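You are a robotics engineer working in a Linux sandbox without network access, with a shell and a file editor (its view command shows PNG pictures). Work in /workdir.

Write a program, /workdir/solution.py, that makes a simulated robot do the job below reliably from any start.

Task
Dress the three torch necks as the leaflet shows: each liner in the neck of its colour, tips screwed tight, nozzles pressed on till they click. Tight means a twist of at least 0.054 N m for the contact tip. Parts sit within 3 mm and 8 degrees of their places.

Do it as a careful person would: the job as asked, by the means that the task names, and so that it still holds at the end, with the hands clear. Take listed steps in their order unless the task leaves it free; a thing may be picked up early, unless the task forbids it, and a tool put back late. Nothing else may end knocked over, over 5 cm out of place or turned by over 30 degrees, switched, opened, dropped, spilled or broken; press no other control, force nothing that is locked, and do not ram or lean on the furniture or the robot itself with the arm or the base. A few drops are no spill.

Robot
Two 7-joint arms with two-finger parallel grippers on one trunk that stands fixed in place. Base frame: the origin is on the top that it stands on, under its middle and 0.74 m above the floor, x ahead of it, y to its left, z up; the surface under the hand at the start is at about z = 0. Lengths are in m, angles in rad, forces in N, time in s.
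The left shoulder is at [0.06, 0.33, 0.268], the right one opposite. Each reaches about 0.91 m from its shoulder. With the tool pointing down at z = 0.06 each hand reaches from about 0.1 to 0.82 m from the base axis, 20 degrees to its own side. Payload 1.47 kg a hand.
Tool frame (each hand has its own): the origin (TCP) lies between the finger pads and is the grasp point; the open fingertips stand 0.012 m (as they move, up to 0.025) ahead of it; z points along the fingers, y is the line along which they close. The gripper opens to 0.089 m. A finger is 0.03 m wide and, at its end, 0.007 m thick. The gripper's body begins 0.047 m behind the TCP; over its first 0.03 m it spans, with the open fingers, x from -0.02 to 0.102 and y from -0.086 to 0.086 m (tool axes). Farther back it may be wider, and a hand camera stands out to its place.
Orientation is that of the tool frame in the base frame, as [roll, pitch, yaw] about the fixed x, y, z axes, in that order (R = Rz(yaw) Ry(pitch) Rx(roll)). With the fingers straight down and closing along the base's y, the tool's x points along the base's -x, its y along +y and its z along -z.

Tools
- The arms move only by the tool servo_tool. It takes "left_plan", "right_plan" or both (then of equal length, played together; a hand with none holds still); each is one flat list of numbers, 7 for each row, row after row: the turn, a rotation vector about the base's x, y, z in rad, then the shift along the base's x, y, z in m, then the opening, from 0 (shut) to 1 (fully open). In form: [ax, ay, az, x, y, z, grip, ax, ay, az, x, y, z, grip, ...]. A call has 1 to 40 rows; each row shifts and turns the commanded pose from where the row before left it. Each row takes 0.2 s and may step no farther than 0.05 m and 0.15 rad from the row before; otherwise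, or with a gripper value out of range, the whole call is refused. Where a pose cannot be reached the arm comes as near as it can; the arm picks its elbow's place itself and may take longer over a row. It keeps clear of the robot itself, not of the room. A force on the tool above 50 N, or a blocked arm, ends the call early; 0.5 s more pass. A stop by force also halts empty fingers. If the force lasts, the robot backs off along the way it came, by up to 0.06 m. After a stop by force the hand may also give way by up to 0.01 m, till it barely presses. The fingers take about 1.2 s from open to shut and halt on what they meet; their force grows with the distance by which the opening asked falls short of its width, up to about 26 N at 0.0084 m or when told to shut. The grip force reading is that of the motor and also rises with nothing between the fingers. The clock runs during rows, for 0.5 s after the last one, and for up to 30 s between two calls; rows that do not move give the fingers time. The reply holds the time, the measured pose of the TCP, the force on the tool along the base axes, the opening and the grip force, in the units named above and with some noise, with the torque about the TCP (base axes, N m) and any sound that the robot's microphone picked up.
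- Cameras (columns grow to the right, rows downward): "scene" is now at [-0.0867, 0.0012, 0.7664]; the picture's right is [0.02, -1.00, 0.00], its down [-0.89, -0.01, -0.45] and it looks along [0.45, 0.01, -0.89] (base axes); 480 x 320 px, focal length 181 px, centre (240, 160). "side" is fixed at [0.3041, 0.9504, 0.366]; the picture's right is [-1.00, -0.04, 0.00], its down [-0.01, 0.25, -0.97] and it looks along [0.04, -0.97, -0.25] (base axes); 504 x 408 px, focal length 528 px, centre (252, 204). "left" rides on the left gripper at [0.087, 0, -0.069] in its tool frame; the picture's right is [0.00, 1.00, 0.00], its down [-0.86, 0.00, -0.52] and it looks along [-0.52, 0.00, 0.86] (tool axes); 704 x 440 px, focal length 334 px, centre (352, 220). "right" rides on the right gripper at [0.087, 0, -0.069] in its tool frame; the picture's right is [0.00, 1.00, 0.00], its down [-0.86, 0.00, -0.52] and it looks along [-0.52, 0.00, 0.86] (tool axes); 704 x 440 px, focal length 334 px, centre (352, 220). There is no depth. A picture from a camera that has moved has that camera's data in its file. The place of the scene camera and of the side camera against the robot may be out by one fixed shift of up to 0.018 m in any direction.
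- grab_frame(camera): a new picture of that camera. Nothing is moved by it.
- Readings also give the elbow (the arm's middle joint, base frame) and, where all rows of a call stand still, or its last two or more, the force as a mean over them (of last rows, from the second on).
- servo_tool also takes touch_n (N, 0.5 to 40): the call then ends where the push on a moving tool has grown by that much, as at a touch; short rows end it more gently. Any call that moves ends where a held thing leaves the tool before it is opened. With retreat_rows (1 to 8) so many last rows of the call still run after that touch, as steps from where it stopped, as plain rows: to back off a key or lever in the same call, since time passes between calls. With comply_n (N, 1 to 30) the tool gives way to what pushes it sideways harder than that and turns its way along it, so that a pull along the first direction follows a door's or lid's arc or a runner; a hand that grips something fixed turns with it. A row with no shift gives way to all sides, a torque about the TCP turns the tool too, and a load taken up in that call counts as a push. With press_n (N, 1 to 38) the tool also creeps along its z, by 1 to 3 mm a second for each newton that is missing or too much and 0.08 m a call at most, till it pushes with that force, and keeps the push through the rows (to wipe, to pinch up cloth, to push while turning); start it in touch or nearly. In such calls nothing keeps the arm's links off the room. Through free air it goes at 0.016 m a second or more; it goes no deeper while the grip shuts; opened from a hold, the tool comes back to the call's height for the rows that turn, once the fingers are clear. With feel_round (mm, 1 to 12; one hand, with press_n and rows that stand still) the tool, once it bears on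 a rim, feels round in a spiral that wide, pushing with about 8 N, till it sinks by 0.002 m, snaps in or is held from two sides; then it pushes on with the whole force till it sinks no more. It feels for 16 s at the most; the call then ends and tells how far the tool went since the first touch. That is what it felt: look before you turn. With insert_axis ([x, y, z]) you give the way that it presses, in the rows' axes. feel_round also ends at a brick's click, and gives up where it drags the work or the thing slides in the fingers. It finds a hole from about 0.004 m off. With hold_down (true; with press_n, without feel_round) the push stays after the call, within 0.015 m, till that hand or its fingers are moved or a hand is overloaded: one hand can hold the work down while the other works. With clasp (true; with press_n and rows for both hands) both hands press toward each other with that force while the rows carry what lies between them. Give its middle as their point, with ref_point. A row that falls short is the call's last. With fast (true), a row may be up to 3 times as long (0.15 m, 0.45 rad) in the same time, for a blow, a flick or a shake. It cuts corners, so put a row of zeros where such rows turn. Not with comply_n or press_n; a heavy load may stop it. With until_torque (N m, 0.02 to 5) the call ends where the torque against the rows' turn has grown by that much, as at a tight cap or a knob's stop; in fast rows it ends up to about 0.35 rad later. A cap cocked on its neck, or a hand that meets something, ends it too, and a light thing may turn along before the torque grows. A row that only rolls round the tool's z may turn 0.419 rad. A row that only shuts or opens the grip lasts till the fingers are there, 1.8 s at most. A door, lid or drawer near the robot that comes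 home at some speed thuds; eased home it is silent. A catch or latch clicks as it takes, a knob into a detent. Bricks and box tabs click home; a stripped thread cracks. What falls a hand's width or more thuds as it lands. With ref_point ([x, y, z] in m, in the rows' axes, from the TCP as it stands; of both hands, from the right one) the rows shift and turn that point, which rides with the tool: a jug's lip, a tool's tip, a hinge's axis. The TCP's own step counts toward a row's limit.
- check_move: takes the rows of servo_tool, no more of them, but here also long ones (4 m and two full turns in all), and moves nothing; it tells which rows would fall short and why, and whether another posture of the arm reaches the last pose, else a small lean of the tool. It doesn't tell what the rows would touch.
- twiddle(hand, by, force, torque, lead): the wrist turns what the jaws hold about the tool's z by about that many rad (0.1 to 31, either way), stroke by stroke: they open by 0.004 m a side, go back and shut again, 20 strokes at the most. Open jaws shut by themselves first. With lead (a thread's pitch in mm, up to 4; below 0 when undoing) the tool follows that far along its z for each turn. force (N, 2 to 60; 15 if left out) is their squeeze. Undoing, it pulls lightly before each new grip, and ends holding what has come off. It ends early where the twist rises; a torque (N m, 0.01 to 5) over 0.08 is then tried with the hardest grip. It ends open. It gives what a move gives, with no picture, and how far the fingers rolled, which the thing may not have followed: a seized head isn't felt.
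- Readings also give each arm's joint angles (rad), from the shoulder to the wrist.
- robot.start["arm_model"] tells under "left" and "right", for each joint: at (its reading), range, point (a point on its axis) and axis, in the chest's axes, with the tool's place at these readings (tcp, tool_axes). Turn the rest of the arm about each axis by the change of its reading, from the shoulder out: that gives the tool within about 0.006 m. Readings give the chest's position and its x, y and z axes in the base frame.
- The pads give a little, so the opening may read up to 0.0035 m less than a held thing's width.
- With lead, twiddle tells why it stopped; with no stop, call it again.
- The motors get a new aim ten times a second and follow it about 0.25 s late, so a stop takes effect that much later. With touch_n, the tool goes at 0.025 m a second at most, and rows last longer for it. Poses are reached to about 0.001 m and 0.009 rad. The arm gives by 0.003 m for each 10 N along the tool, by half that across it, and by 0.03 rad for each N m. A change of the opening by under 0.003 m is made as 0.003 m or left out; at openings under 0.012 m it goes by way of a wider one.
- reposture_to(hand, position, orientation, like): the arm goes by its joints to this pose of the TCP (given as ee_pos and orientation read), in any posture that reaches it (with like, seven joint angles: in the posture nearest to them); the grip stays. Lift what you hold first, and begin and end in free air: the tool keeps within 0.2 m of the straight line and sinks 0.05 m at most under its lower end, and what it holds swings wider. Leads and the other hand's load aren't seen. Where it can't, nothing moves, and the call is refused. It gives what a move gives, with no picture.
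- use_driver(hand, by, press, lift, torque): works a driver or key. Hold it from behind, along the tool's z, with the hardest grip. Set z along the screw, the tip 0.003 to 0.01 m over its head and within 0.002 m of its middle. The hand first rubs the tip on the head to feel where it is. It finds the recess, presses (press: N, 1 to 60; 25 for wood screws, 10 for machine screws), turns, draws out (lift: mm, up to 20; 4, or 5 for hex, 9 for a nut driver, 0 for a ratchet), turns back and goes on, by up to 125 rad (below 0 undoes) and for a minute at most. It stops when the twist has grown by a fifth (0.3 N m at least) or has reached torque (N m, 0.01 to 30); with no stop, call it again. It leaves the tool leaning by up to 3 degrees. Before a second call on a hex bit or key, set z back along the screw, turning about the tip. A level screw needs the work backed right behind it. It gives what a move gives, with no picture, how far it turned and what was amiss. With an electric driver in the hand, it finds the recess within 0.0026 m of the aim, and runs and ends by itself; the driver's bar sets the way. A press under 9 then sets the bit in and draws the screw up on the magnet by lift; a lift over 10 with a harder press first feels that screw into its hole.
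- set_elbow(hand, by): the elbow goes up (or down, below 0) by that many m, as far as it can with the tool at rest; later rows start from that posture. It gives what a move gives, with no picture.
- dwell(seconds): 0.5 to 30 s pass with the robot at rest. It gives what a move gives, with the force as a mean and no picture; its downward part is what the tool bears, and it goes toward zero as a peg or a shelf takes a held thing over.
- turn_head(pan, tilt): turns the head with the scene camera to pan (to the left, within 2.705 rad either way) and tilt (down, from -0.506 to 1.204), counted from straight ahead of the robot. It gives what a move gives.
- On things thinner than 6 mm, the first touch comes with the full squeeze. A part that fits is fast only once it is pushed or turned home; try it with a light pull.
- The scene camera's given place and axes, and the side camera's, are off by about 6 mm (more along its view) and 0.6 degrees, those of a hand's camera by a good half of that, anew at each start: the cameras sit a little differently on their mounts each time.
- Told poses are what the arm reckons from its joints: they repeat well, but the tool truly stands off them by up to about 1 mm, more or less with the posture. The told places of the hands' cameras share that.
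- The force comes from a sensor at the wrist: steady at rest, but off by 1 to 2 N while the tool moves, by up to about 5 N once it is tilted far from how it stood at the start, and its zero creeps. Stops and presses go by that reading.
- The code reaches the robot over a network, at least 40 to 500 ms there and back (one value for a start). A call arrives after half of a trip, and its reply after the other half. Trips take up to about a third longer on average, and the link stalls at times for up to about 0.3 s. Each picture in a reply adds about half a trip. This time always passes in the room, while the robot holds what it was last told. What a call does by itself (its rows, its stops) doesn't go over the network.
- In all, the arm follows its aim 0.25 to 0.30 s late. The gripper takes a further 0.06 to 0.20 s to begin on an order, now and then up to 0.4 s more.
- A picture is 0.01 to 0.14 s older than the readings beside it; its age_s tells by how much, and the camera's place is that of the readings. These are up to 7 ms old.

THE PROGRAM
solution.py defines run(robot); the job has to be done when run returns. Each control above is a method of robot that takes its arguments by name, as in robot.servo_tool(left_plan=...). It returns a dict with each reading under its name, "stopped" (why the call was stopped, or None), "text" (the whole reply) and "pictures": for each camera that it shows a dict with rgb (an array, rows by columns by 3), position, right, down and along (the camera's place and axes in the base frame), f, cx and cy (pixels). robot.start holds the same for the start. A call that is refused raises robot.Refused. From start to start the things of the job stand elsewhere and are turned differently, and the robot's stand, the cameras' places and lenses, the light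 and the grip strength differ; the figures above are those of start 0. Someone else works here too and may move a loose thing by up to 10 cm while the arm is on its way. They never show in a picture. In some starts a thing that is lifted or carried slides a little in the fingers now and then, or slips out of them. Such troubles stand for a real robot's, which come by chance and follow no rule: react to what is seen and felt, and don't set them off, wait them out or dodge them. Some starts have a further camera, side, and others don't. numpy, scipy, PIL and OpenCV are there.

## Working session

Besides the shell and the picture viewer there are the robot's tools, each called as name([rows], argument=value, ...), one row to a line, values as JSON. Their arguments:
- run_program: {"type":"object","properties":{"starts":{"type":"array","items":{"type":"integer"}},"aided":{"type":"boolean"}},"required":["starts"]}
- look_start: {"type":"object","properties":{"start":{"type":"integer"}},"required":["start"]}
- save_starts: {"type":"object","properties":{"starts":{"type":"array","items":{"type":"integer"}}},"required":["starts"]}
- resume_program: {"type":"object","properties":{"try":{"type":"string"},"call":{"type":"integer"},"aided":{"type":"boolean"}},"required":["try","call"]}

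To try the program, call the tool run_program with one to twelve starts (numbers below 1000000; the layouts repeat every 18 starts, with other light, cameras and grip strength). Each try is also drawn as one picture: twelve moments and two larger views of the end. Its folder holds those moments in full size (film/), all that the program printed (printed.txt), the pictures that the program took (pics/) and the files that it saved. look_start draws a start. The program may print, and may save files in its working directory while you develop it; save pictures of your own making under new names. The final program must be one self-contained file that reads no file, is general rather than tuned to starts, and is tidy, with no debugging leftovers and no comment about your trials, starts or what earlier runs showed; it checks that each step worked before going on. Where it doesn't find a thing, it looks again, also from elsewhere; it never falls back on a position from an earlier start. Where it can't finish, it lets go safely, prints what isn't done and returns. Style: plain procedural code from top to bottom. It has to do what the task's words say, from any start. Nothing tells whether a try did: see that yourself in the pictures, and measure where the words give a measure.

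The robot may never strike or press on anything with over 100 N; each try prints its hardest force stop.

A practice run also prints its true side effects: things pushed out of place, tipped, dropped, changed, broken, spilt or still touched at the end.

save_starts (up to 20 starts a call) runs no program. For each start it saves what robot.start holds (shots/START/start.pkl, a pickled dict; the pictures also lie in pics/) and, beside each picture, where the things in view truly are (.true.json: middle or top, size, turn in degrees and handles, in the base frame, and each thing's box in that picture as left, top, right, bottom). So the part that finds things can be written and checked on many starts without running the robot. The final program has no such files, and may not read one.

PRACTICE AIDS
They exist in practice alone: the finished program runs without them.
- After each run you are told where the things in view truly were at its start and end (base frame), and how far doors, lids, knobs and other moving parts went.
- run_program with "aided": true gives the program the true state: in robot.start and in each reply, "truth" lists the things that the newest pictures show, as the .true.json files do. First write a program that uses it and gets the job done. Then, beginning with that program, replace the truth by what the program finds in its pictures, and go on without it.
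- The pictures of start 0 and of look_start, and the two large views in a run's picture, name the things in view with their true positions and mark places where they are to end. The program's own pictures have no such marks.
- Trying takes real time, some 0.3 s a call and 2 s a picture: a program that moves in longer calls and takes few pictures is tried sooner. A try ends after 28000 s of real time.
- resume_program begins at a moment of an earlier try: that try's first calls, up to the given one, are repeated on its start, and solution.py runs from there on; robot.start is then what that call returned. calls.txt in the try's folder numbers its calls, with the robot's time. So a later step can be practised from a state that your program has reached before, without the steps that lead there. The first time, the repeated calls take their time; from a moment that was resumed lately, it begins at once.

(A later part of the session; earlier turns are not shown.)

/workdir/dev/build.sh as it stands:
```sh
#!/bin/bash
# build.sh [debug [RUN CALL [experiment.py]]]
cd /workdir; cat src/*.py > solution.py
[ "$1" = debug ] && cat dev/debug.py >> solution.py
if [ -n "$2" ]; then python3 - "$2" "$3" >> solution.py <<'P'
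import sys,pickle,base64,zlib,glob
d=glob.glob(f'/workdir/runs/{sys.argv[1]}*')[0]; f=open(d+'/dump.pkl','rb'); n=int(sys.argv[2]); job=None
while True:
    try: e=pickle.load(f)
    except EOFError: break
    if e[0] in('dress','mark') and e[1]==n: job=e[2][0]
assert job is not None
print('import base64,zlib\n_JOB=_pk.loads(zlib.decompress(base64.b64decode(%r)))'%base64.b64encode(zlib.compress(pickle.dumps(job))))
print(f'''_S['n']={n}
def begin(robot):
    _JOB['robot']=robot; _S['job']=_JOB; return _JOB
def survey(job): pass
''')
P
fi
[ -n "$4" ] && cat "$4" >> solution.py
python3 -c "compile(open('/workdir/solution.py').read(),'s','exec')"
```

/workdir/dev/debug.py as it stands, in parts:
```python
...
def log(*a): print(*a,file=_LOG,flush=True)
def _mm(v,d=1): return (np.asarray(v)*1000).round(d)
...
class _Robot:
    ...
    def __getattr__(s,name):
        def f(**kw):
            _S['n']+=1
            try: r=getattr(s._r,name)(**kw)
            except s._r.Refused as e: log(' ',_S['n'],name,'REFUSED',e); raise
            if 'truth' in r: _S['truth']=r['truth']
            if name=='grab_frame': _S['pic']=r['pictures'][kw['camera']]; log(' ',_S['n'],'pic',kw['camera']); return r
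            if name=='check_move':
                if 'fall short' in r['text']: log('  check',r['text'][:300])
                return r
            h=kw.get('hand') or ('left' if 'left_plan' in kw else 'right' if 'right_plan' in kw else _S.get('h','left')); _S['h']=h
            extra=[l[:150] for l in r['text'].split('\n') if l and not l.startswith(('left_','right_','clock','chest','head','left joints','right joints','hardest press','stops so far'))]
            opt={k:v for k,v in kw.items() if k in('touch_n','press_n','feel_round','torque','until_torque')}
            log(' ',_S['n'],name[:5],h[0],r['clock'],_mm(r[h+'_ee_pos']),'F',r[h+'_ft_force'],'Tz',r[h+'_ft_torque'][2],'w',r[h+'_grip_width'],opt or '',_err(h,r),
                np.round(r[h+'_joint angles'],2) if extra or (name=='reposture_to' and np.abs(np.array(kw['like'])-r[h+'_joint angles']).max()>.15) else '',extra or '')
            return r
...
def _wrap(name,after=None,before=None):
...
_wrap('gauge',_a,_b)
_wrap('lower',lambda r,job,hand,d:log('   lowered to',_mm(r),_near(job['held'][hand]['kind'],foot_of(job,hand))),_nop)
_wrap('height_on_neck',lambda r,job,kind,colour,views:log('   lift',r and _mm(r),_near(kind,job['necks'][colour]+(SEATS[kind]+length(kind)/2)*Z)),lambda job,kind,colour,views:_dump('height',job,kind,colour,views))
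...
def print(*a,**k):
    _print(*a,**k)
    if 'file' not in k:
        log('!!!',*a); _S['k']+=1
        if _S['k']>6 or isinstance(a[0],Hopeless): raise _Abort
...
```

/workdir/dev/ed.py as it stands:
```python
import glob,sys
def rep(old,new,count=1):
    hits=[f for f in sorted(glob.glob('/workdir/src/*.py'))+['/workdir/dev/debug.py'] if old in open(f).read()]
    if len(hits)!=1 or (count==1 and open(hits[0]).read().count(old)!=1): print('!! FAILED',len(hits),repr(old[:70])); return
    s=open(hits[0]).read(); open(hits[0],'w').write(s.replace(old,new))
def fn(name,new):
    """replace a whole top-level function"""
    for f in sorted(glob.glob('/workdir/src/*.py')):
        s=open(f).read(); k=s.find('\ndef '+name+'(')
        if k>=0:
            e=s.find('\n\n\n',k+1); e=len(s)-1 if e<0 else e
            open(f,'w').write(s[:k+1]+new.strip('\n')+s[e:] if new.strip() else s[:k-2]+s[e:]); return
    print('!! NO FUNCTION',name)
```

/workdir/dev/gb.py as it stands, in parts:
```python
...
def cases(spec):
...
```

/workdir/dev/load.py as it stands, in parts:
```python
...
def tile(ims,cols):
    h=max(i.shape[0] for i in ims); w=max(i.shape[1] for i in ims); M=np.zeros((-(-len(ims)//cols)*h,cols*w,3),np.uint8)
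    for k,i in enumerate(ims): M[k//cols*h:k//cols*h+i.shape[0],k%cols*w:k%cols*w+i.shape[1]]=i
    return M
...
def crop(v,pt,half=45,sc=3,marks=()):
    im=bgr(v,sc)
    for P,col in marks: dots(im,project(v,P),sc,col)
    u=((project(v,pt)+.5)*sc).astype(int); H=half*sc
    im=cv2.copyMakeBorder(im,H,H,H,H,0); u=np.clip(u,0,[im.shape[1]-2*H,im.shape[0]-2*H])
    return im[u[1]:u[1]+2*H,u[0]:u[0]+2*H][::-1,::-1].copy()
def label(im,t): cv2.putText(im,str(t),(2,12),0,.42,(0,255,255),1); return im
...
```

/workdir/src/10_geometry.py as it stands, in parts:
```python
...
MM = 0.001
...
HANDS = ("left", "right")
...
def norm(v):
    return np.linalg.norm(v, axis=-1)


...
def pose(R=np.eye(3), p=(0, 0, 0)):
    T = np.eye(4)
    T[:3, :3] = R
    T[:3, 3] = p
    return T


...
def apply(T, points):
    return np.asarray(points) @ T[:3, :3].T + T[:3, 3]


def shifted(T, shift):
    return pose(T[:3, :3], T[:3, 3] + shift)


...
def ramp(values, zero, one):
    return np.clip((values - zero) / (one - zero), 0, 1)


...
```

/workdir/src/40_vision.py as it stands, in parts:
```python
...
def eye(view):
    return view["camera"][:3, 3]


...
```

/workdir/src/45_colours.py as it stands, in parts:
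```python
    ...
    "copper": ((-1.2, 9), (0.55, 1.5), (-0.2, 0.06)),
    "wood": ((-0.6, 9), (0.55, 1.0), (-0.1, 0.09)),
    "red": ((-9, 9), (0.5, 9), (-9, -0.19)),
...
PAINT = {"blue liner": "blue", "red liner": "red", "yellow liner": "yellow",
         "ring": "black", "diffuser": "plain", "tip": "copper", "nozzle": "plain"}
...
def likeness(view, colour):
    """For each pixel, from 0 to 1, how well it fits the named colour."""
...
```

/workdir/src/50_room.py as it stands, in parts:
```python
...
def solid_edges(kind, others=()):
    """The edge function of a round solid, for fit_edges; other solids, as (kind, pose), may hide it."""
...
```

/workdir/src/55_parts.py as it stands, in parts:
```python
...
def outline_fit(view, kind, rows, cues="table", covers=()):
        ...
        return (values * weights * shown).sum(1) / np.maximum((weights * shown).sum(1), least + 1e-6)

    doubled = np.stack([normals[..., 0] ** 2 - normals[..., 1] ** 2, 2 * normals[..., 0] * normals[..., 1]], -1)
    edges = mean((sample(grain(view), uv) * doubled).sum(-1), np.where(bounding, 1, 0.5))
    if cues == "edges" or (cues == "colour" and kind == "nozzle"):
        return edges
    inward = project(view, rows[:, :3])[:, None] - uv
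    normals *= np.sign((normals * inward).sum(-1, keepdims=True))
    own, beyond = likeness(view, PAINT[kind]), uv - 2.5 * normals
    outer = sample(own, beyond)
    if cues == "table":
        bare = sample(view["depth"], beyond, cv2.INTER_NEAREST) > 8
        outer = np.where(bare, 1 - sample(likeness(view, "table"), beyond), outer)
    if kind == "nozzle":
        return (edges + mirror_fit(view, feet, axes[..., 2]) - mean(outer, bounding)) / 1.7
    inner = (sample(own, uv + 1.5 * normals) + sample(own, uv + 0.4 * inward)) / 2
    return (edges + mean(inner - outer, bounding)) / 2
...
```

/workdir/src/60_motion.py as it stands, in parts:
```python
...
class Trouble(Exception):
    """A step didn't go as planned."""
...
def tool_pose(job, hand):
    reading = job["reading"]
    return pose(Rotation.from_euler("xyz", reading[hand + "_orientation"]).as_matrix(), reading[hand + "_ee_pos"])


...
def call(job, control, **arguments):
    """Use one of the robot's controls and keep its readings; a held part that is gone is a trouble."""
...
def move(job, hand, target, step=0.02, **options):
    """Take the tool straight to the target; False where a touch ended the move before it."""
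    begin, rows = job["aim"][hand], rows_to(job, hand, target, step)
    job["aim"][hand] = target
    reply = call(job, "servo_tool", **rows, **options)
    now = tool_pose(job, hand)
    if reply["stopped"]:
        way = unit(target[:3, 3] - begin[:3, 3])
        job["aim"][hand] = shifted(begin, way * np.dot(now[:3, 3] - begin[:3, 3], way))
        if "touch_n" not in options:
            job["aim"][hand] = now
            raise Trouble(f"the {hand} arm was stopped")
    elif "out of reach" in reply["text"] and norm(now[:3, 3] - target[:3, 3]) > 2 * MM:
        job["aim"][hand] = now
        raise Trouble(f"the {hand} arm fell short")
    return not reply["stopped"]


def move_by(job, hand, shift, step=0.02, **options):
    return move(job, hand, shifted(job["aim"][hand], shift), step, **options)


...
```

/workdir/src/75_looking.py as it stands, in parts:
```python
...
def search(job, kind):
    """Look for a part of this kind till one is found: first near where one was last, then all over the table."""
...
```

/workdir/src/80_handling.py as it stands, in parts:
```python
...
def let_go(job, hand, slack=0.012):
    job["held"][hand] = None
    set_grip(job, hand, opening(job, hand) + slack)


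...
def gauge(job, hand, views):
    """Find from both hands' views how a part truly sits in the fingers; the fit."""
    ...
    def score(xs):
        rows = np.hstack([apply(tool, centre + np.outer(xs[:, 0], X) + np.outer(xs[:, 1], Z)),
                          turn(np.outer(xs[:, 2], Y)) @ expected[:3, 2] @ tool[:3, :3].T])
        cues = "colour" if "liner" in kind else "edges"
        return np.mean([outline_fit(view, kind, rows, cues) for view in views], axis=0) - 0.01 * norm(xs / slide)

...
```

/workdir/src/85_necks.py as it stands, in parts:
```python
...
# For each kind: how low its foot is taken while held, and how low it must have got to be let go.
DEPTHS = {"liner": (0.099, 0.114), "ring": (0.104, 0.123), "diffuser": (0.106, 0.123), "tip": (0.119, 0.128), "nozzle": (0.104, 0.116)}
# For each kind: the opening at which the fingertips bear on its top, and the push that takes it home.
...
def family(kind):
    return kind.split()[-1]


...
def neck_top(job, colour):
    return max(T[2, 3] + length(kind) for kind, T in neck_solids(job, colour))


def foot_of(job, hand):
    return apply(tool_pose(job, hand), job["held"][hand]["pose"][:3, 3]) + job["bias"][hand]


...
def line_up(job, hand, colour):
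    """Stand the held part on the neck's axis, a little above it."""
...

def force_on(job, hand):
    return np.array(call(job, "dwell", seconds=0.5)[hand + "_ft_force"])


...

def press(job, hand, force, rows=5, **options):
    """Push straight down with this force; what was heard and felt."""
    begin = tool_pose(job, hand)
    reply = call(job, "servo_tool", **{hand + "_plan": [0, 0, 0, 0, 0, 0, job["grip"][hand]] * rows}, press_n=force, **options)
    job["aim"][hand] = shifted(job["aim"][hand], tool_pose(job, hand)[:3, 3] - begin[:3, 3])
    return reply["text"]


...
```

resume_program(try="010_start12", call=372, aided=true)

```text
start 12: the program ran to its end; ended at 1095 s after 166 calls; force stops 0; side effects: none; picture: runs/011_start12/film.png
truly, at the start (base frame, m): blue wire liner middle [0.405, 0.2, 0.029], turned -90.0 degrees; insulator ring middle [0.26, 0.32, 0.006], turned 167.0 degrees; gas diffuser middle [0.434, 0.304, 0.007], turned 118.0 degrees; red wire liner middle [0.405, 0.15, 0.029], turned -90.0 degrees; insulator ring middle [0.483, 0.273, 0.006], turned -75.0 degrees; gas diffuser middle [0.457, -0.105, 0.007], turned -70.0 degrees; yellow wire liner middle [0.405, 0.25, 0.029], turned -90.0 degrees; insulator ring middle [0.445, 0.068, 0.006], turned -165.0 degrees; gas diffuser middle [0.294, -0.015, 0.007], turned 66.0 degrees; plated nozzle middle [0.229, -0.258, 0.013], turned 143.0 degrees; contact tip middle [0.436, -0.367, 0.006], turned 69.0 degrees; plated nozzle middle [0.2, -0.078, 0.013], turned -165.0 degrees; contact tip middle [0.447, -0.153, 0.006], turned -121.0 degrees; plated nozzle middle [0.356, -0.245, 0.013], turned 12.0 degrees; leaflet middle [0.616, -0.042, 0.133], turned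 -100.0 degrees
truly, at the end (base frame, m): blue wire liner middle [0.34, 0.036, 0.117], turned 163.0 degrees; insulator ring middle [0.34, -0.135, 0.098], turned -58.0 degrees; gas diffuser middle [0.34, 0.035, 0.111], turned -100.0 degrees; red wire liner middle [0.34, -0.049, 0.117], turned -108.0 degrees; insulator ring middle [0.34, -0.049, 0.098], turned -129.0 degrees; gas diffuser middle [0.34, -0.05, 0.111], turned 39.0 degrees; yellow wire liner middle [0.34, -0.135, 0.117], turned -158.0 degrees; insulator ring middle [0.34, 0.035, 0.098], turned 137.0 degrees; gas diffuser middle [0.294, -0.015, 0.007], turned 66.0 degrees; contact tip middle [0.34, -0.05, 0.137], turned -77.0 degrees; plated nozzle middle [0.229, -0.258, 0.013], turned 143.0 degrees; contact tip middle [0.436, -0.367, 0.006], turned 69.0 degrees; plated nozzle middle [0.2, -0.078, 0.013], turned -165.0 degrees; contact tip middle [0.34, 0.035, 0.137], turned -79.0 degrees; plated nozzle middle [0.356, -0.245, 0.013], turned 12.0 degrees; leaflet middle [0.616, -0.042, 0.133], turned -100.0 degrees
```

```bash
cd /workdir; sed 's/  */ /g' runs/011_start12/log.txt | awk '/set_on|MARK/{f=1} /=====/{f=0; print} f||/!!!|gauge|plan/' | cut -c1-260 | grep -vE '^(left|right)_|^chest|^head|pic ' | head -120
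```

```text
===== tip blue after call 372 cpu 0 wall 388
 plan tip [ 217. -150.] ('pass', 'right', 2.6, 'tilt 0')
 plan tip [ 446. -153.] ('pass', 'right', 2.0, 'tilt 0')
 plan tip [ 437. -365.] ('pass', 'right', 2.2, 'tilt 0')
 plan tip [ 447. -152.] ('pass', 'right', 1.9, 'tilt 0')
 gauge fit 0.43 in tool [-1.9 -0.1 18.2] [-0.999 0.003 0.043] moved [ 1.4 -0.1 -2.3] foot [241. 44. 87.1] [-0. 0.728 0.686] bias {'l': array([-0.1, 0.3, -0.6]), 'r': array([ 0.8, -0.1, -0.2])} | truth d=[0. 2.4 0.2] tilt 45 yaw -90.0 z [0.082, 0.117]
 gauge fit 0.26 in tool [-3.5 0. 42.9] [-0.032 -0.002 -0.999] moved [-4.1 0. 2.5] foot [346.1 37.2 160.1] [0.035 0.007 0.999] bias {'l': array([0.8, 0.9, 0.6]), 'r': array([ 1. , 0.5, -0.5])} | truth d=[-4.7 -1.3 3.3] tilt 0 yaw -82.0 z [0.163, 0.2]
 gauge fit 0.19 in tool [-2.4 0. 41.8] [-0.026 -0.002 -1. ] moved [ 1.1 -0. -1.1] foot [340.4 35.9 148.5] [-0.005 0.003 1. ] bias {'l': array([0.7, 1.5, 0.6]), 'r': array([ 0.9, 0.6, -0.5])} | truth d=[-3.3 -0.9 1.9] tilt 1 yaw -82.0 z [0.15, 0.188]
MARK 421
 422 dwell l 730.7 [336.6 33.3 188.4] F [0.0, 0.1, -0.1] Tz -0.01 w 0.012 e [ 0.7 -0.6 0.4] [-3. -5. 1.] 
 423 servo l 735.1 [337.1 33.3 166.9] F [-0.2, 0.0, 1.2] Tz -0.01 w 0.012 {'touch_n': 3} e [ 1.2 -0.6 7.1] [-3. -5. 1.] [ 0.81 -0.15 0.02 2.39 -0.02 0.87 -2.15] ["stopped in row 17 (left hand): the force on the tool changed by as much as was asked; the command
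 424 dwell l 736.6 [337.1 33.3 166.9] F [-0.2, 0.1, 1.0] Tz -0.01 w 0.012 e [ 1.2 -0.6 -0. ] [-3. -5. 1.] 
 425 servo l 737.8 [337.1 33.3 166.9] F [-0.2, 0.0, 1.0] Tz -0.01 w 0.012 e [ 1.2 -0.6 -0. ] [-3. -5. 1.] 
 426 servo l 739.5 [336.7 33.5 166.8] F [-0.1, -0.1, 0.8] Tz 0.0 w 0.012 {'touch_n': 3} e [ 0.8 -0.4 6.6] [-3. -5. 1.] [ 0.81 -0.15 0.02 2.4 -0.02 0.87 -2.15] ["stopped in row 3 (left hand): the force on the tool changed by as much as was asked; the commanded 
 427 dwell l 741.0 [336.7 33.5 166.8] F [0.0, -0.2, 1.0] Tz 0.0 w 0.012 e [ 0.8 -0.4 -0. ] [-3. -5. 1.] 
 428 servo l 742.2 [336.7 33.5 166.8] F [0.0, 0.0, 0.8] Tz 0.0 w 0.012 e [ 0.8 -0.3 -0. ] [-3. -5. 1.] 
 429 servo l 743.8 [336.9 33.4 166.8] F [0.1, 0.0, 0.9] Tz -0.01 w 0.012 {'touch_n': 3} e [ 1. -0.4 6.6] [-3. -5. 1.] [ 0.81 -0.15 0.02 2.39 -0.02 0.88 -2.15] ["stopped in row 3 (left hand): the force on the tool changed by as much as was asked; the commanded 
 430 dwell l 745.3 [336.9 33.4 166.9] F [0.1, -0.1, 0.6] Tz -0.01 w 0.012 e [ 1. -0.4 0.1] [-3. -5. 1.] 
 431 servo l 746.5 [336.9 33.4 166.9] F [0.1, -0.1, 0.4] Tz -0.01 w 0.012 e [ 1. -0.3 0.1] [-3. -5. 1.] 
 432 servo l 748.3 [337.3 32.9 166.8] F [0.0, 0.0, 1.2] Tz -0.01 w 0.012 {'touch_n': 3} e [ 1.4 -0.8 6.7] [-3. -5. 1.] [ 0.81 -0.14 0.02 2.39 -0.02 0.87 -2.15] ["stopped in row 4 (left hand): the force on the tool changed by as much as was asked; the commanded
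 433 dwell l 749.7 [336.3 33.8 166.8] F [0.1, 0.1, 0.6] Tz -0.01 w 0.012 e [0.4 0.1 0. ] [-3. -5. 1.] 
 434 servo l 750.9 [336.3 33.8 166.8] F [0.1, -0.1, 0.5] Tz -0.01 w 0.012 e [0.4 0.1 0. ] [-3. -5. 1.] 
 435 servo l 752.7 [336.5 33.4 166.7] F [0.1, 0.2, 0.9] Tz 0.0 w 0.012 {'touch_n': 3} e [ 0.6 -0.3 6.5] [-3. -5. 1.] [ 0.81 -0.15 0.02 2.4 -0.02 0.87 -2.15] ["stopped in row 4 (left hand): the force on the tool changed by as much as was asked; the commanded po
 436 dwell l 754.2 [336.5 33.5 166.7] F [0.3, 0.2, 1.0] Tz 0.0 w 0.012 e [ 0.6 -0.2 -0. ] [-3. -5. 1.] 
 437 servo l 755.4 [336.5 33.5 166.7] F [0.3, 0.3, 1.0] Tz 0.0 w 0.012 e [ 0.5 -0.3 -0. ] [-3. -5. 1.] 
 438 servo l 757.2 [337. 33.2 167. ] F [-0.4, 0.1, 0.9] Tz 0.0 w 0.012 {'touch_n': 3} e [ 1. -0.6 6.8] [-3. -5. 1.] [ 0.81 -0.15 0.02 2.39 -0.02 0.88 -2.15] ["stopped in row 4 (left hand): the force on the tool changed by as much as was asked; the commanded po
 439 dwell l 758.7 [337. 33.3 167. ] F [-0.5, 0.1, 0.9] Tz 0.0 w 0.012 e [ 1. -0.5 0. ] [-3. -5. 1.] 
 440 servo l 759.9 [337. 33.3 167. ] F [-0.4, 0.1, 0.7] Tz -0.01 w 0.012 e [ 1.1 -0.5 0. ] [-3. -5. 1.] 
 lowered to 125.8 | truth d=[-4.4 -1.2 20.2] tilt 1 yaw -82.0 z [0.128, 0.165]
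 441 servo l 769.2 [340.1 34.8 160.1] F [0.5, -0.8, 0.8] Tz -0.01 w 0.012 {'press_n': 8, 'feel_round': 3} e [ 4.2 1. -6.9] [-6. 6. -6.] [ 0.8 -0.13 0.02 2.4 -0.01 0.86 -2.18] ['the left tool went since the first touch: [0.0027, 0.0019, -0.0062]', 'stopped in r
 -0.05, 0.0]
left joints allow a turn about the tool's z of: [0.873, -5.236]
the left tool went since the first touch: [0.0027, 0.0019, -0.0062]
stopped in row 5 (left hand): it sank and bears again, or is held from two sides; the commanded pose is now the measured one
foot [344.1 36.5 118.9] | truth d=[-4.1 -1.5 21.1] tilt 0 yaw -78.0 z [0.121, 0.158]
 443 servo l 772.0 [340.2 34.8 160.1] F [-1.5, 1.2, 4.4] Tz -0.01 w 0.012 {'press_n': 5} e [ 1.2 -0.5 0. ] [-4. 6. -6.] 
 444 servo l 774.0 [340.1 34.9 160. ] F [-0.2, -0.2, 0.0] Tz -0.01 w 0.024 e [ 1. -0.4 -0.1] [-5. 6. -6.] 
finish left tip blue
 445 servo l 776.0 [339.9 35.1 213. ] F [-0.2, -0.2, 0.2] Tz 0.0 w 0.024 e [ 0.8 -0.2 -2.3] [-5. 4. -6.] 
 lift 3.5 | truth d=[-0.8 -0.6 3.4] tilt 0 yaw -78.0 z [0.121, 0.158]
screw_tight left blue 0.0035088142110700515
 448 servo l 780.0 [341.2 34.1 185.8] F [0.0, 0.0, 0.1] Tz -0.01 w 0.024 {'touch_n': 6} e [ 1.2 -0.3 -2.5] [-7. 6. -6.] 
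 449 servo l 781.2 [340. 34.2 188.1] F [-0.2, 0.1, 0.1] Tz -0.01 w 0.024 {'touch_n': 5} e [ 0.7 -0.5 -1.6] [-7. 4. -6.] 
 450 servo l 783.4 [341. 34.2 159.9] F [0.2, -0.1, 0.3] Tz -0.01 w 0.024 {'touch_n': 6} e [ 1. -0.2 -2.2] [-6. 6. -6.] 
 451 servo l 784.6 [340.9 34.6 161.2] F [0.1, 0.0, 0.2] Tz -0.01 w 0.024 {'touch_n': 5} e [ 1.4 -0. -2.2] [-6. 4. -6.] 
 452 twidd l 861.5 [340.9 35.1 157.9] F [-0.4, 0.1, -0.2] Tz -0.01 w 0.0196 {'torque': 0.09} e [ 1.4 0.5 -5.5] [ -4. 17. 408.] [ 0.55 -0.11 0.25 2.38 0.06 0.88 -1.83] ['fingers rolled: 18.64', 'strokes: 8', 'stopped: the twist at the wrist rose to the torque a
 453 servo l 863.0 [340.9 35.1 157.9] F [-0.3, 0.0, 0.0] Tz -0.01 w 0.0296 e [0. 0. 0.] [0. 0. 0.] 
 454 servo l 865.0 [341. 35.6 215. ] F [0.5, -0.5, -0.2] Tz -0.01 w 0.0296 e [ 0.1 0.5 -0.2] [-1. -1. 0.] 
 lift 0.2 | truth d=[-0.8 -0.6 0.4] tilt 0 yaw -79.0 z [0.118, 0.155]
===== tip red after call 456 cpu 9 wall 570
 plan tip [ 217. -150.] ('pass', 'right', 2.8, 'tilt 0')
 plan tip [ 437. -365.] ('pass', 'right', 2.1, 'tilt 0')
 plan tip [ 217. -152.] ('pass', 'right', 2.6, 'tilt 0')
 gauge fit 0.43 in tool [-2. -0.1 18. ] [-0.999 0.002 0.05 ] moved [ 0.8 -0.1 -1.8] foot [241. 46.1 87.3] [-0. 0.73 0.683] bias {'l': array([0.7, 1.2, 0.8]), 'r': array([ 0.9, 0.7, -0.5])} | truth d=[-1. 0.4 -0. ] tilt 45 yaw -90.0 z [0.083, 0.118]
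 gauge fit 0.24 in tool [-1.6 0. 40.5] [ 0.003 -0.003 -1. ] moved [-0.9 0. -0.3] foot [342.6 -47.7 162.6] [-0. -0.003 1. ] bias {'l': array([0.2, 0.8, 0.2]), 'r': array([ 0.9, -0.2, -0.8])} | truth d=[-0.6 -0.3 -0.2] tilt 1 yaw -77.0 z [0.163, 0.2]
 gauge fit 0.21 in tool [-1.5 0.1 40.6] [-0.001 -0.007 -1. ] moved [0.1 0.1 0.1] foot [341.9 -48.4 147.4] [ 0.004 -0.005 1. ] bias {'l': array([0.3, 0.8, 0.4]), 'r': array([ 0.9, -0.2, -0.8])} | truth d=[-1. -0.5 0. ] tilt 1 yaw -77.0 z [0.147, 0.185]
MARK 504
 505 dwell l 957.9 [339.7 -49.6 187.5] F [0.2, 0.0, -0.5] Tz -0.02 w 0.012 e [0.6 0.7 0.3] [-3. 4. 1.] 
 506 servo l 962.2 [339.8 -50.2 166.4] F [0.0, 0.2, 0.4] Tz -0.01 w 0.012 {'touch_n': 3} e [0.7 0.1 7.5] [-3. 4. 1.] [ 0.86 0.07 0.07 2.14 0. 0.92 -1.98] ["stopped in row 16 (left hand): the force on the tool changed by as much as was asked; the commanded pose
 507 dwell l 963.7 [339.8 -50.2 166.4] F [0.0, 0.2, 0.1] Tz -0.01 w 0.012 e [ 0.7 0.1 -0. ] [-3. 4. 1.] 
 508 servo l 964.9 [339.8 -50.2 166.4] F [0.0, 0.2, 0.2] Tz -0.01 w 0.012 e [ 0.7 0. -0. ] [-3. 4. 1.] 
 509 servo l 966.5 [339.9 -50.3 166.4] F [-0.1, 0.4, 0.4] Tz -0.02 w 0.012 {'touch_n': 3} e [ 0.8 -0.1 7.2] [-3. 4. 1.] [ 0.86 0.08 0.07 2.14 0. 0.92 -1.98] ["stopped in row 3 (left hand): the force on the tool changed by as much as was asked; the commanded po
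 510 dwell l 967.9 [340. -50.4 166.4] F [-0.1, 0.3, 0.3] Tz -0.02 w 0.012 e [ 0.9 -0.2 0. ] [-3. 4. 1.] 
 511 servo l 969.1 [339.9 -49.3 166.3] F [-0.1, 0.0, 0.2] Tz -0.01 w 0.012 e [ 0.9 0.8 -0.1] [-3. 4. 1.] 
 512 servo l 970.8 [339.9 -49.4 166.3] F [-0.1, 0.1, 0.6] Tz -0.01 w 0.012 {'touch_n': 3} e [0.9 0.7 7. ] [-3. 4. 1.] [ 0.86 0.07 0.08 2.14 0. 0.92 -1.98] ["stopped in row 3 (left hand): the force on the tool changed by as much as was asked; the commanded pose
 513 dwell l 972.2 [340. -49.5 166.3] F [-0.1, 0.0, 0.3] Tz -0.01 w 0.012 e [ 1. 0.6 -0. ] [-3. 4. 1.] 
 514 servo l 973.4 [339.2 -49.6 166.1] F [0.1, -0.2, 0.1] Tz -0.01 w 0.012 e [ 0.3 0.5 -0.2] [-3. 4. 1.] 
 515 servo l 975.0 [339.3 -49.7 165.6] F [-0.3, -0.1, -0.5] Tz -0.02 w 0.012 {'touch_n': 3} e [0.4 0.4 6.2] [-3. 4. 1.] [ 0.86 0.07 0.08 2.14 0. 0.92 -1.98] ["stopped in row 3 (left hand): the force on the tool changed by as much as was asked; the commanded po
 516 dwell l 976.5 [339.4 -49.8 165.7] F [-0.3, 0.0, -0.3] Tz -0.01 w 0.012 e [0.5 0.3 0.1] [-3. 4. 1.] 
 517 servo l 977.8 [339.4 -49.8 165.7] F [-0.2, 0.0, -0.4] Tz -0.01 w 0.012 e [0.6 0.3 0.1] [-3. 4. 1.] 
 518 servo l 979.9 [339.3 -50.3 161.7] F [0.1, 0.1, 0.0] Tz -0.02 w 0.012 {'touch_n': 3} e [ 0.5 -0.2 2.6] [-3. 4. 1.] [ 0.86 0.08 0.08 2.15 0. 0.91 -1.98] ["stopped in row 5 (left hand): the force on the tool changed by as much as was asked; the commanded pos
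 519 dwell l 981.4 [339.2 -50.3 161.7] F [1.0, -2.4, -0.8] Tz -0.01 w 0.012 e [ 0.4 -0.2 -0. ] [-5. 4. -0.] 
 520 servo l 982.6 [339.3 -50.3 161.7] F [0.0, 0.0, -0.1] Tz -0.02 w 0.012 e [ 0.3 0.4 -0. ] [-3. 4. -0.] 
 521 servo l 984.2 [339.3 -50.3 161.7] F [0.2, 0.1, 0.1] Tz -0.02 w 0.012 {'touch_n': 3} e [0.3 0.4 2.5] [-3. 4. -0.] [ 0.86 0.08 0.08 2.15 0. 0.91 -1.98] ["stopped in row 2 (left hand): the force on the tool changed by as much as was asked; the commanded pose
 522 dwell l 985.7 [339.3 -50.3 161.7] F [0.0, 0.2, -0.1] Tz -0.02 w 0.012 e [0.3 0.4 0. ] [-3. 4. -0.] 
 523 servo l 987.0 [339.3 -50.3 161.7] F [0.2, 0.2, 0.0] Tz -0.02 w 0.012 e [0.3 0.4 0. ] [-3. 4. 1.] 
 lowered to 121.5 | truth d=[-1. -0.5 18.5] tilt 0 yaw -77.0 z [0.121, 0.158]
 524 servo l 989.0 [339.3 -50.4 161.7] F [-1.9, 2.8, 5.6] Tz -0.01 w 0.012 {'press_n': 5} e [0.3 0.3 0. ] [-3. 4. 1.] 
 525 servo l 991.0 [339.3 -50.3 161.7] F [0.0, 0.1, -0.2] Tz -0.01 w 0.0244 e [0.3 0.5 0. ] [-3. 4. 1.] 
finish left tip red
 526 servo l 993.8 [339.5 -50.3 212.6] F [-0.3, 0.2, -0.3] Tz -0.01 w 0.0244 e [ 0.5 0.5 -2.6] [-3. 4. 1.] 
 lift 2.6 | truth d=[-1. -0.7 3.4] tilt 0 yaw -77.0 z [0.121, 0.158]
screw_tight left red 0.0026416936748241233
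 529 servo l 997.8 [339.8 -50.3 185.2] F [0.2, -0.1, -0.2] Tz -0.02 w 0.0244 {'touch_n': 6} e [-0.3 0.3 -2.1] [-1. 2. 2.] 
 530 servo l 999.0 [339.7 -51.6 186.1] F [0.0, 0.0, -0.2] Tz -0.02 w 0.0244 {'touch_n': 5} e [-0.6 -0.8 -2.5] [-1. 2. 2.] 
 531 servo l 1000.2 [340.8 -49.9 186.1] F [-0.2, -0.1, -0.2] Tz -0.02 w 0.0244 {'touch_n': 5} e [ 0.3 0.3 -3.2] [-1. 2. 2.] 
 532 servo l 1002.5 [340.3 -51. 158.5] F [-0.1, 0.1, -0.1] Tz -0.01 w 0.0244 {'touch_n': 6} e [ 0.2 -0.4 -2.6] [-1. 2. 2.] 
 533 servo l 1003.7 [340.1 -50.9 160.3] F [0.1, -0.2, 0.5] Tz -0.01 w 0.0244 {'touch_n': 5} e [ 0.1 -0.5 -2.4] [-1. 2. 2.] 
 534 twidd l 1090.0 [339.8 -50.4 157.4] F [-0.1, -0.1, -0.4] Tz -0.02 w 0.0196 {'torque': 0.09} e [-0.2 -0. -5.3] [ 1. -7. 343.] [ 0.47 0.1 0.48 2.15 -0.07 0.9 -1.59] ['fingers rolled: 19.303', 'strokes: 9', 'stopped: the twist at the wrist rose to the torque 
 535 servo l 1091.6 [339.8 -50.4 157.4] F [0.0, -0.1, -0.3] Tz -0.03 w 0.0296 e [0. 0. 0.] [0. 0. 0.] 
 536 servo l 1093.7 [339.8 -50.4 215.4] F [-0.1, 0.0, -0.7] Tz -0.02 w 0.0296 e [0. 0. 0.2] [-2. -1. -0.] 
 lift -0.9 | truth d=[-1. -0.7 0.4] tilt 0 yaw -77.0 z [0.118, 0.155]
cpu 18 wall 780
```

```bash
cd /workdir; for r in 009_start20 009_start3 010_start12 010_start3; do awk '/=====/{k=$2" "$3} / dwell /{d=d" "$7$8$9"|"} /lowered to/{if(k!~/tip/)print k,$3,d; d=""}' runs/$r/log.txt | cut -c1-10,11-200 | sed 's/F\[/[/g' >/dev/null; python3 - $r <<'E'
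import sys,re
k=None;d=[]
for l in open(f'/workdir/runs/{sys.argv[1]}/log.txt'):
    if l.startswith('====='): k=l.split('after')[0][6:]
    if ' dwell ' in l: d.append((re.search(r'([\d.]+) ?\] F',l).group(1),re.search(r'F (\[.*?\])',l).group(1)))
    if 'lowered to' in l:
        if 'tip' not in k and len(d)>1: print(k,l.split()[2],d)
        d=[]
E
done; cat > /tmp/a.py <<'E'
__name__='x'
exec(open('/workdir/dev/gb.py').read())
ims=[]
for r,n,job,hand,views,tr,c in cases(['011_start12']):
    H=job['held'][hand]; k=H['kind']
    f=gauge(job,hand,views); T=shifted(tool_pose(job,hand),job['bias'][hand])@H['pose']
    if c is None: continue
    for v in sorted(views,key=lambda v:v['hand']!=hand):
        p,_=solid_edges(k)(v,T); half=int(.032*v['f']/norm(eye(v)-T[:3,3])); sc=max(1,round(200/half))
        im=crop(v,T[:3,3]+.01*Z,half,sc); 
        ims+=[label(cv2.resize(crop(v,T[:3,3]+.01*Z,half,sc,[(apply(T,p)+d,(0,255,0)) for d in (0,1e-4)]),(380,380),interpolation=cv2.INTER_NEAREST),n)]
cv2.imwrite('v/a.png',tile(ims[:8],4))
E
OMP_NUM_THREADS=1 python3 /tmp/a.py
```

```text
ring blue  104.6 [('174.4', '[-0.1, 0.0, 0.1]'), ('145.5', '[-0.2, 0.1, -0.2]'), ('144.3', '[-0.5, 0.1, 0.3]'), ('143.5', '[-0.3, -0.3, 0.0]')]
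ring red  108.6 [('173.8', '[-0.4, -0.3, 0.1]'), ('141.3', '[-0.4, 0.0, 0.2]'), ('139.4', '[-0.6, 0.0, 0.1]'), ('138.4', '[-0.5, 0.2, 0.1]'), ('136.5', '[-0.6, 0.1, 0.2]'), ('135.6', '[-0.3, 0.0, -0.2]'), ('135.5', '[0.0, 0.0, 0.3]')]
ring red  114.9 [('177.4', '[0.2, 0.3, -0.3]'), ('145.6', '[2.7, 0.2, -0.2]'), ('145.6', '[0.0, 0.3, 0.2]'), ('145.6', '[-0.1, 0.0, 0.3]'), ('145.6', '[-0.1, 0.4, 0.1]'), ('145.5', '[-0.4, 0.5, 0.0]'), ('145.5', '[-0.3, 0.3, -0.1]')]
diffuser red  116.9 [('175.3', '[-0.3, 0.4, -0.8]'), ('145.', '[-0.4, 0.0, -0.1]'), ('144.9', '[-0.1, 0.1, 0.0]'), ('145.', '[-0.3, 0.2, 0.0]'), ('145.', '[-0.3, -0.1, 0.1]'), ('144.9', '[-0.3, 0.1, -0.3]'), ('144.9', '[-0.4, 0.0, -0.3]')]
ring blue  105.6 [('174.2', '[0.5, -0.7, 0.2]'), ('132.9', '[0.0, -0.5, 0.8]'), ('132.8', '[0.3, -0.4, 0.8]'), ('132.8', '[0.0, -1.0, 0.5]')]
diffuser blue  116.7 [('178.5', '[-0.3, 0.2, -0.5]'), ('148.6', '[-0.1, 0.7, -0.5]'), ('148.6', '[0.1, 0.7, -0.2]'), ('148.6', '[0.0, 0.6, -0.3]'), ('148.6', '[0.0, 0.4, -0.5]'), ('148.4', '[0.1, 0.5, -1.0]'), ('148.3', '[0.1, 0.7, -0.5]')]
red liner red  99.7 [('189.2', '[-0.1, 0.1, -0.3]'), ('183.9', '[0.1, 0.1, 0.0]')]
ring red  122.1 [('172.1', '[0.2, -0.1, -0.2]'), ('147.1', '[0.1, 0.2, 0.2]'), ('147.1', '[0.1, 0.1, 0.1]'), ('147.2', '[0.0, 0.1, 0.1]'), ('147.1', '[0.0, 0.0, -0.2]'), ('147.1', '[0.1, -0.1, 0.1]'), ('147.1', '[0.1, -0.2, 0.1]')]
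ring yellow  103.5 [('173.5', '[-0.2, 0.2, 0.0]'), ('143.5', '[-0.1, 0.1, 0.0]'), ('142.7', '[-0.3, -0.2, 0.1]')]
diffuser red  106.3 [('175.5', '[-0.1, 0.0, -0.2]'), ('137.1', '[2.5, 0.5, -0.2]')]
ring yellow  104.0 [('175.8', '[0.1, -0.6, 0.0]'), ('139.2', '[2.7, -1.1, -0.3]')]
```

View /workdir/v/a.png

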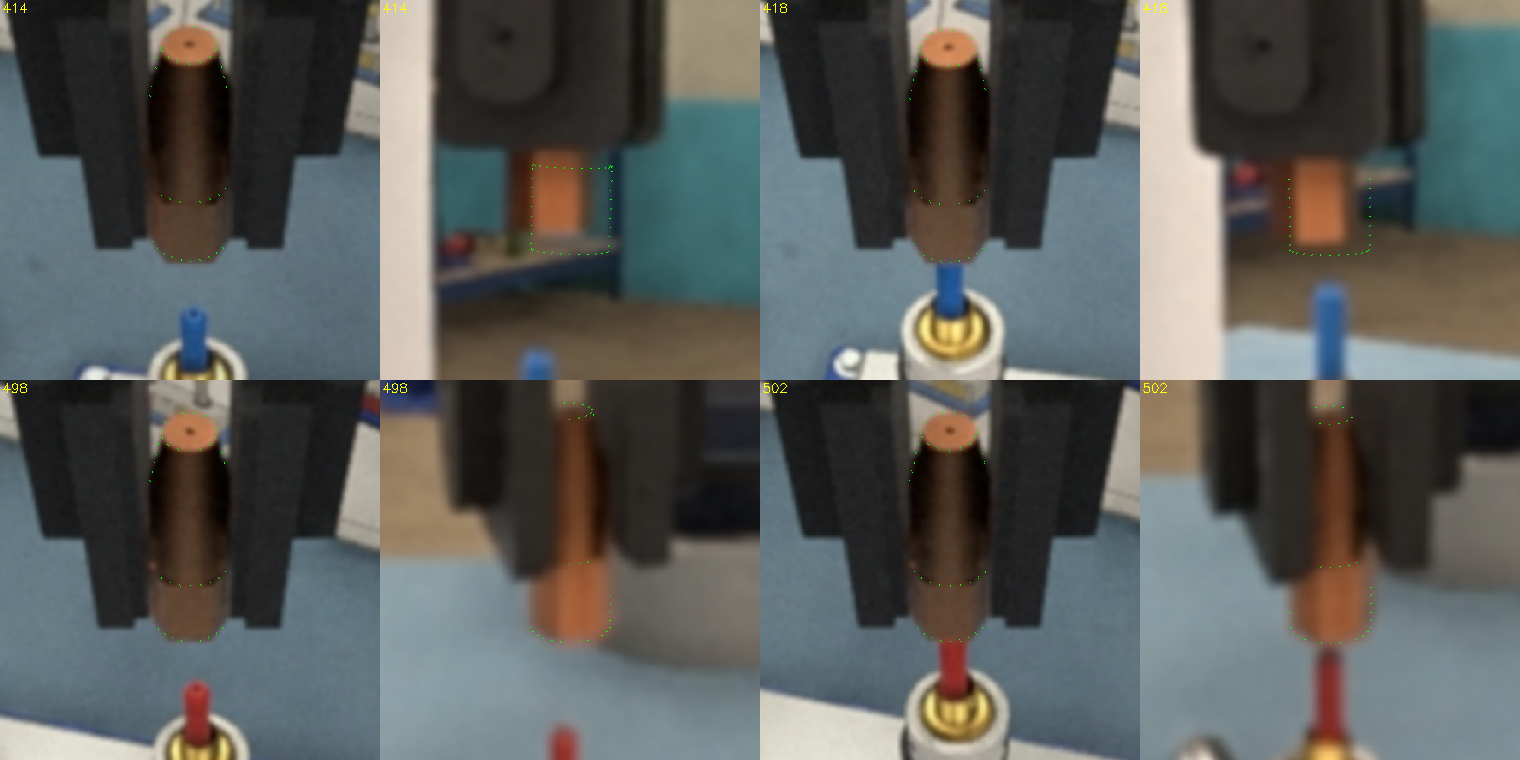

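```bash
cd /workdir; cat > /tmp/a.py <<'E'
__name__='x'
exec(open('/workdir/dev/gb.py').read())
ims=[]
for r,n,job,hand,views,tr,c in cases(['011_start12','009_start20:544:547','009_start20:631:631','009_start3:700:862']):
    H=job['held'][hand]; k=H['kind']
    if c is None: continue
    T=tool_pose(job,hand)@H['pose']
    v=views[1-HANDS.index(hand)]; half=int(.032*v['f']/norm(eye(v)-T[:3,3])); sc=4
    L=likeness(v,'copper'); W=ramp(v['tones'][1],.3,1.3); G=ramp(-v['tones'][2]*2+v['tones'][1],.3,1.6)
    for im in (v['rgb'],L,W,G):
        w=dict(v,rgb=im if im.ndim==3 else np.dstack([im]*3))
        ims+=[cv2.resize(crop(w,T[:3,3]+.01*Z,half,sc),(180,180))]
cv2.imwrite('v/a.png',tile(ims[:40],8))
E
OMP_NUM_THREADS=1 python3 /tmp/a.py
```

```text
(no output)
```

View /workdir/v/a.png

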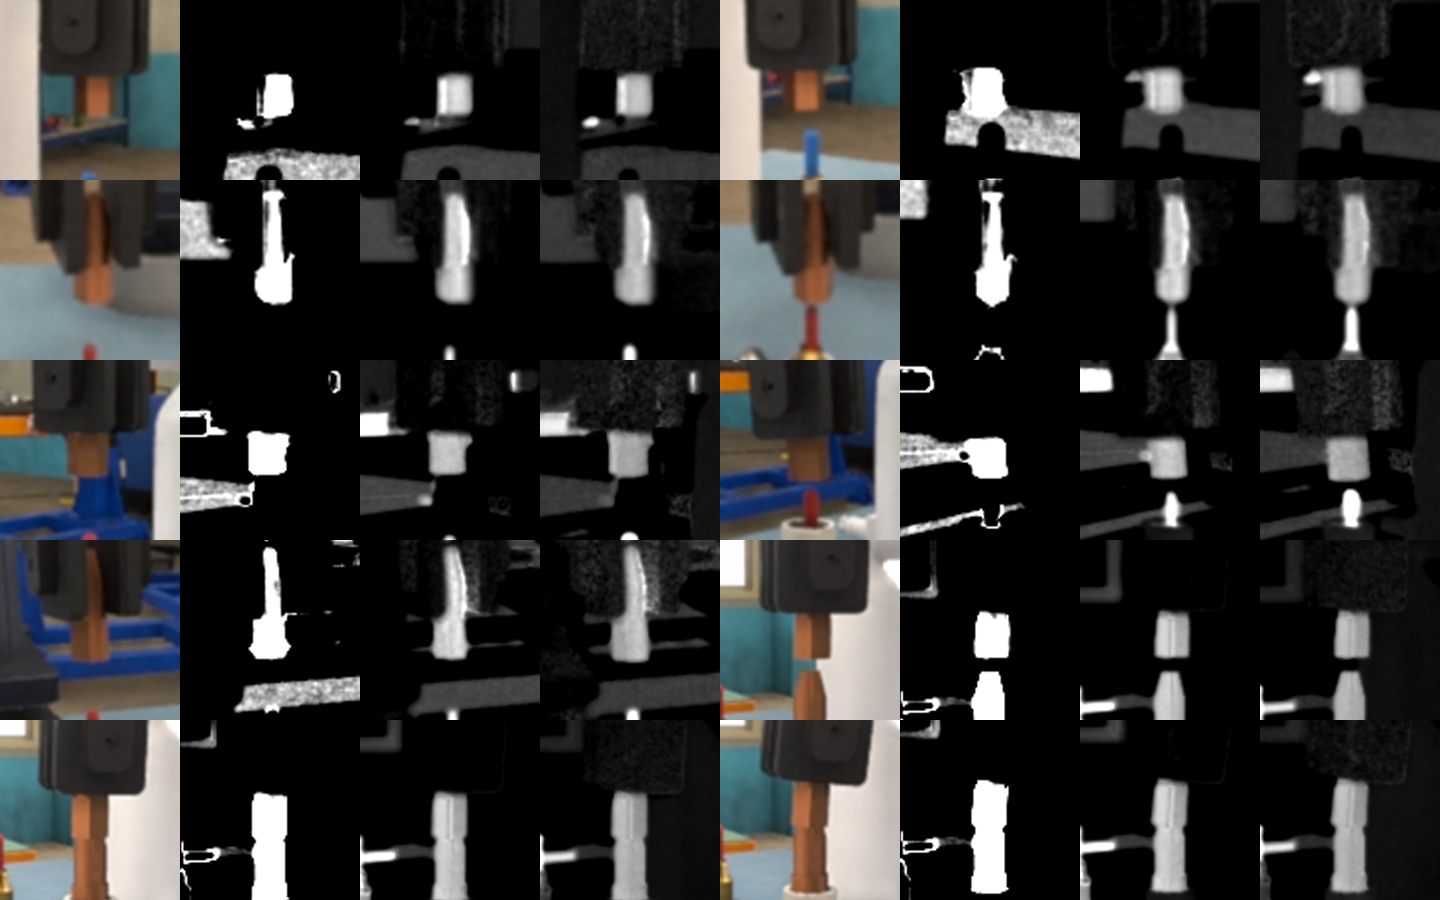

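```bash
cd /workdir; cat > /tmp/e.py <<'E'
exec(open('/workdir/dev/ed.py').read())
rep('''    "wood": ((''','''    "warm": ((-9, 9), (0.82, 9), (-9, 9)),
    "wood": ((''')
rep('''    own, beyond = likeness(view, PAINT[kind]), uv - 2.5 * normals''','''    own, beyond = likeness(view, "warm" if (kind, cues) == ("tip", "colour") else PAINT[kind]), uv - 2.5 * normals''')
rep('''        cues = "colour" if "liner" in kind else "edges"''','''        cues = "edges" if kind in ("ring", "diffuser") else "colour"''')
E
python3 /tmp/e.py; OMP_NUM_THREADS=1 python3 dev/gb.py 011_start12 009_start20:520:660 009_start3:690:760
```

```text
009_start20 547 tip fit 0.27 [-1.4  0.3 -0.2] tilt 2.6 4
009_start20 599 tip fit 0.28 [-1.3 -0.2  0.3] tilt 1.3 3
009_start20 602 tip fit 0.28 [-1.5  0.4 -0.3] tilt 5.8 7
009_start20 634 tip fit 0.37 [-1.4 -0.  -0.3] tilt 3.9 5
009_start20 637 tip fit 0.35 [-1.1  0.7 -0.2] tilt 2.3 2
tip 19 mean [-0.87  0.16 -0.21 -0.37  0.29  0.14] sd [0.52 0.3  0.28 1.13 0.04 0.  ]
```

```bash
cd /workdir; cat > /tmp/e.py <<'E'
exec(open('/workdir/dev/ed.py').read())
fn('force_on','')
fn('lower','')
rep('"tip": (0.119, 0.128)','"tip": (0.118, 0.1245)')
fn('set_on','''
def lower(job, hand, depth, enough):
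    """Lower the held part toward the depth, feeling for the way where it bears on a rim; whether it got far enough."""
    for _ in range(2):
        if foot_of(job, hand)[2] > enough:
            move_by(job, hand, (depth - foot_of(job, hand)[2]) * Z, 0.0015, touch_n=3)
        if foot_of(job, hand)[2] > enough:
            press(job, hand, 8, feel_round=3)
    return foot_of(job, hand)[2] < enough


def set_on(job, hand, colour):
    """Put the held part onto the neck and let go of it."""
    kind = job["held"][hand]["kind"]
    for _ in range(3):
        line_up(job, hand, colour)
        if lower(job, hand, *DEPTHS[family(kind)]):
            if kind in ("tip", "nozzle"):
                press(job, hand, 6)
            let_go(job, hand)
            job["last seen"][kind] = job["necks"][colour]
            return
        move_by(job, hand, (neck_top(job, colour) + 5 * MM - foot_of(job, hand)[2]) * Z, 0.005)
    raise Trouble(f"the {kind} doesn't go onto the {colour} neck")
''')
fn('press','''
def press(job, hand, force, rows=5, **options):
    """Push straight down with this force; what was heard and felt."""
    reply = call(job, "servo_tool", **{hand + "_plan": [0, 0, 0, 0, 0, 0, job["grip"][hand]] * rows}, press_n=force, **options)
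    job["aim"][hand] = tool_pose(job, hand)
    return reply["text"]
''')
rep('''        raise Trouble(f"the {hand} arm fell short")
''','''        raise Trouble(f"the {hand} arm fell short")
    elif "touch_n" not in options and norm(now[:3, 3] - target[:3, 3]) > 1.6 * MM:
        job["aim"][hand] = pose(target[:3, :3], now[:3, 3])
''')
rep("_wrap('lower',lambda r,job,hand,d:log('   lowered to',_mm(r),","_wrap('lower',lambda r,job,hand,*d:log('   lowered to',_mm(foot_of(job,hand)),")
rep("""np.round(r[h+'_joint angles'],2) if extra or (name""","""np.round(r[h+'_joint angles'],2) if any('reach' in e or 'block' in e for e in extra) or (name""")
rep("extra=[l[:150] for l in","extra=[l[:110].replace(': the force on the tool changed by as much as was asked; the commanded pose is now the measured one',' touch').replace(': the force on the tool changed by as much as was asked; the commanded pose is now',' touch') for l in")
E
python3 /tmp/e.py; dev/build.sh debug 011_start12 456
```

```text
(no output)
```

resume_program(try="011_start12", call=456, aided=true)

```text
start 12: the program ran to its end; ended at 1474 s after 240 calls; force stops 0; side effects: none; picture: runs/012_start12/film.png
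truly, at the start (base frame, m): blue wire liner middle [0.405, 0.2, 0.029], turned -90.0 degrees; insulator ring middle [0.26, 0.32, 0.006], turned 167.0 degrees; gas diffuser middle [0.434, 0.304, 0.007], turned 118.0 degrees; red wire liner middle [0.405, 0.15, 0.029], turned -90.0 degrees; insulator ring middle [0.483, 0.273, 0.006], turned -75.0 degrees; gas diffuser middle [0.457, -0.105, 0.007], turned -70.0 degrees; yellow wire liner middle [0.405, 0.25, 0.029], turned -90.0 degrees; insulator ring middle [0.445, 0.068, 0.006], turned -165.0 degrees; gas diffuser middle [0.294, -0.015, 0.007], turned 66.0 degrees; plated nozzle middle [0.229, -0.258, 0.013], turned 143.0 degrees; contact tip middle [0.436, -0.367, 0.006], turned 69.0 degrees; plated nozzle middle [0.2, -0.078, 0.013], turned -165.0 degrees; contact tip middle [0.447, -0.153, 0.006], turned -121.0 degrees; plated nozzle middle [0.356, -0.245, 0.013], turned 12.0 degrees; leaflet middle [0.616, -0.042, 0.133], turned -100.0 degrees
truly, at the end (base frame, m): insulator ring middle [0.34, -0.135, 0.098], turned -58.0 degrees; gas diffuser middle [0.34, 0.035, 0.111], turned -101.0 degrees; insulator ring middle [0.34, -0.049, 0.098], turned -129.0 degrees; gas diffuser middle [0.34, -0.05, 0.111], turned 39.0 degrees; insulator ring middle [0.34, 0.036, 0.098], turned 138.0 degrees; gas diffuser middle [0.34, -0.135, 0.111], turned 58.0 degrees; contact tip middle [0.34, -0.05, 0.137], turned -78.0 degrees; plated nozzle middle [0.229, -0.258, 0.013], turned 143.0 degrees; contact tip middle [0.34, -0.135, 0.137], turned -75.0 degrees; plated nozzle middle [0.2, -0.078, 0.013], turned -165.0 degrees; contact tip middle [0.34, 0.035, 0.137], turned -79.0 degrees; plated nozzle middle [0.34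, 0.035, 0.131], turned 87.0 degrees; leaflet middle [0.616, -0.042, 0.133], turned -100.0 degrees
the diffuser isn't to be seen on the yellow neck
the nozzle doesn't go home on the blue neck
```

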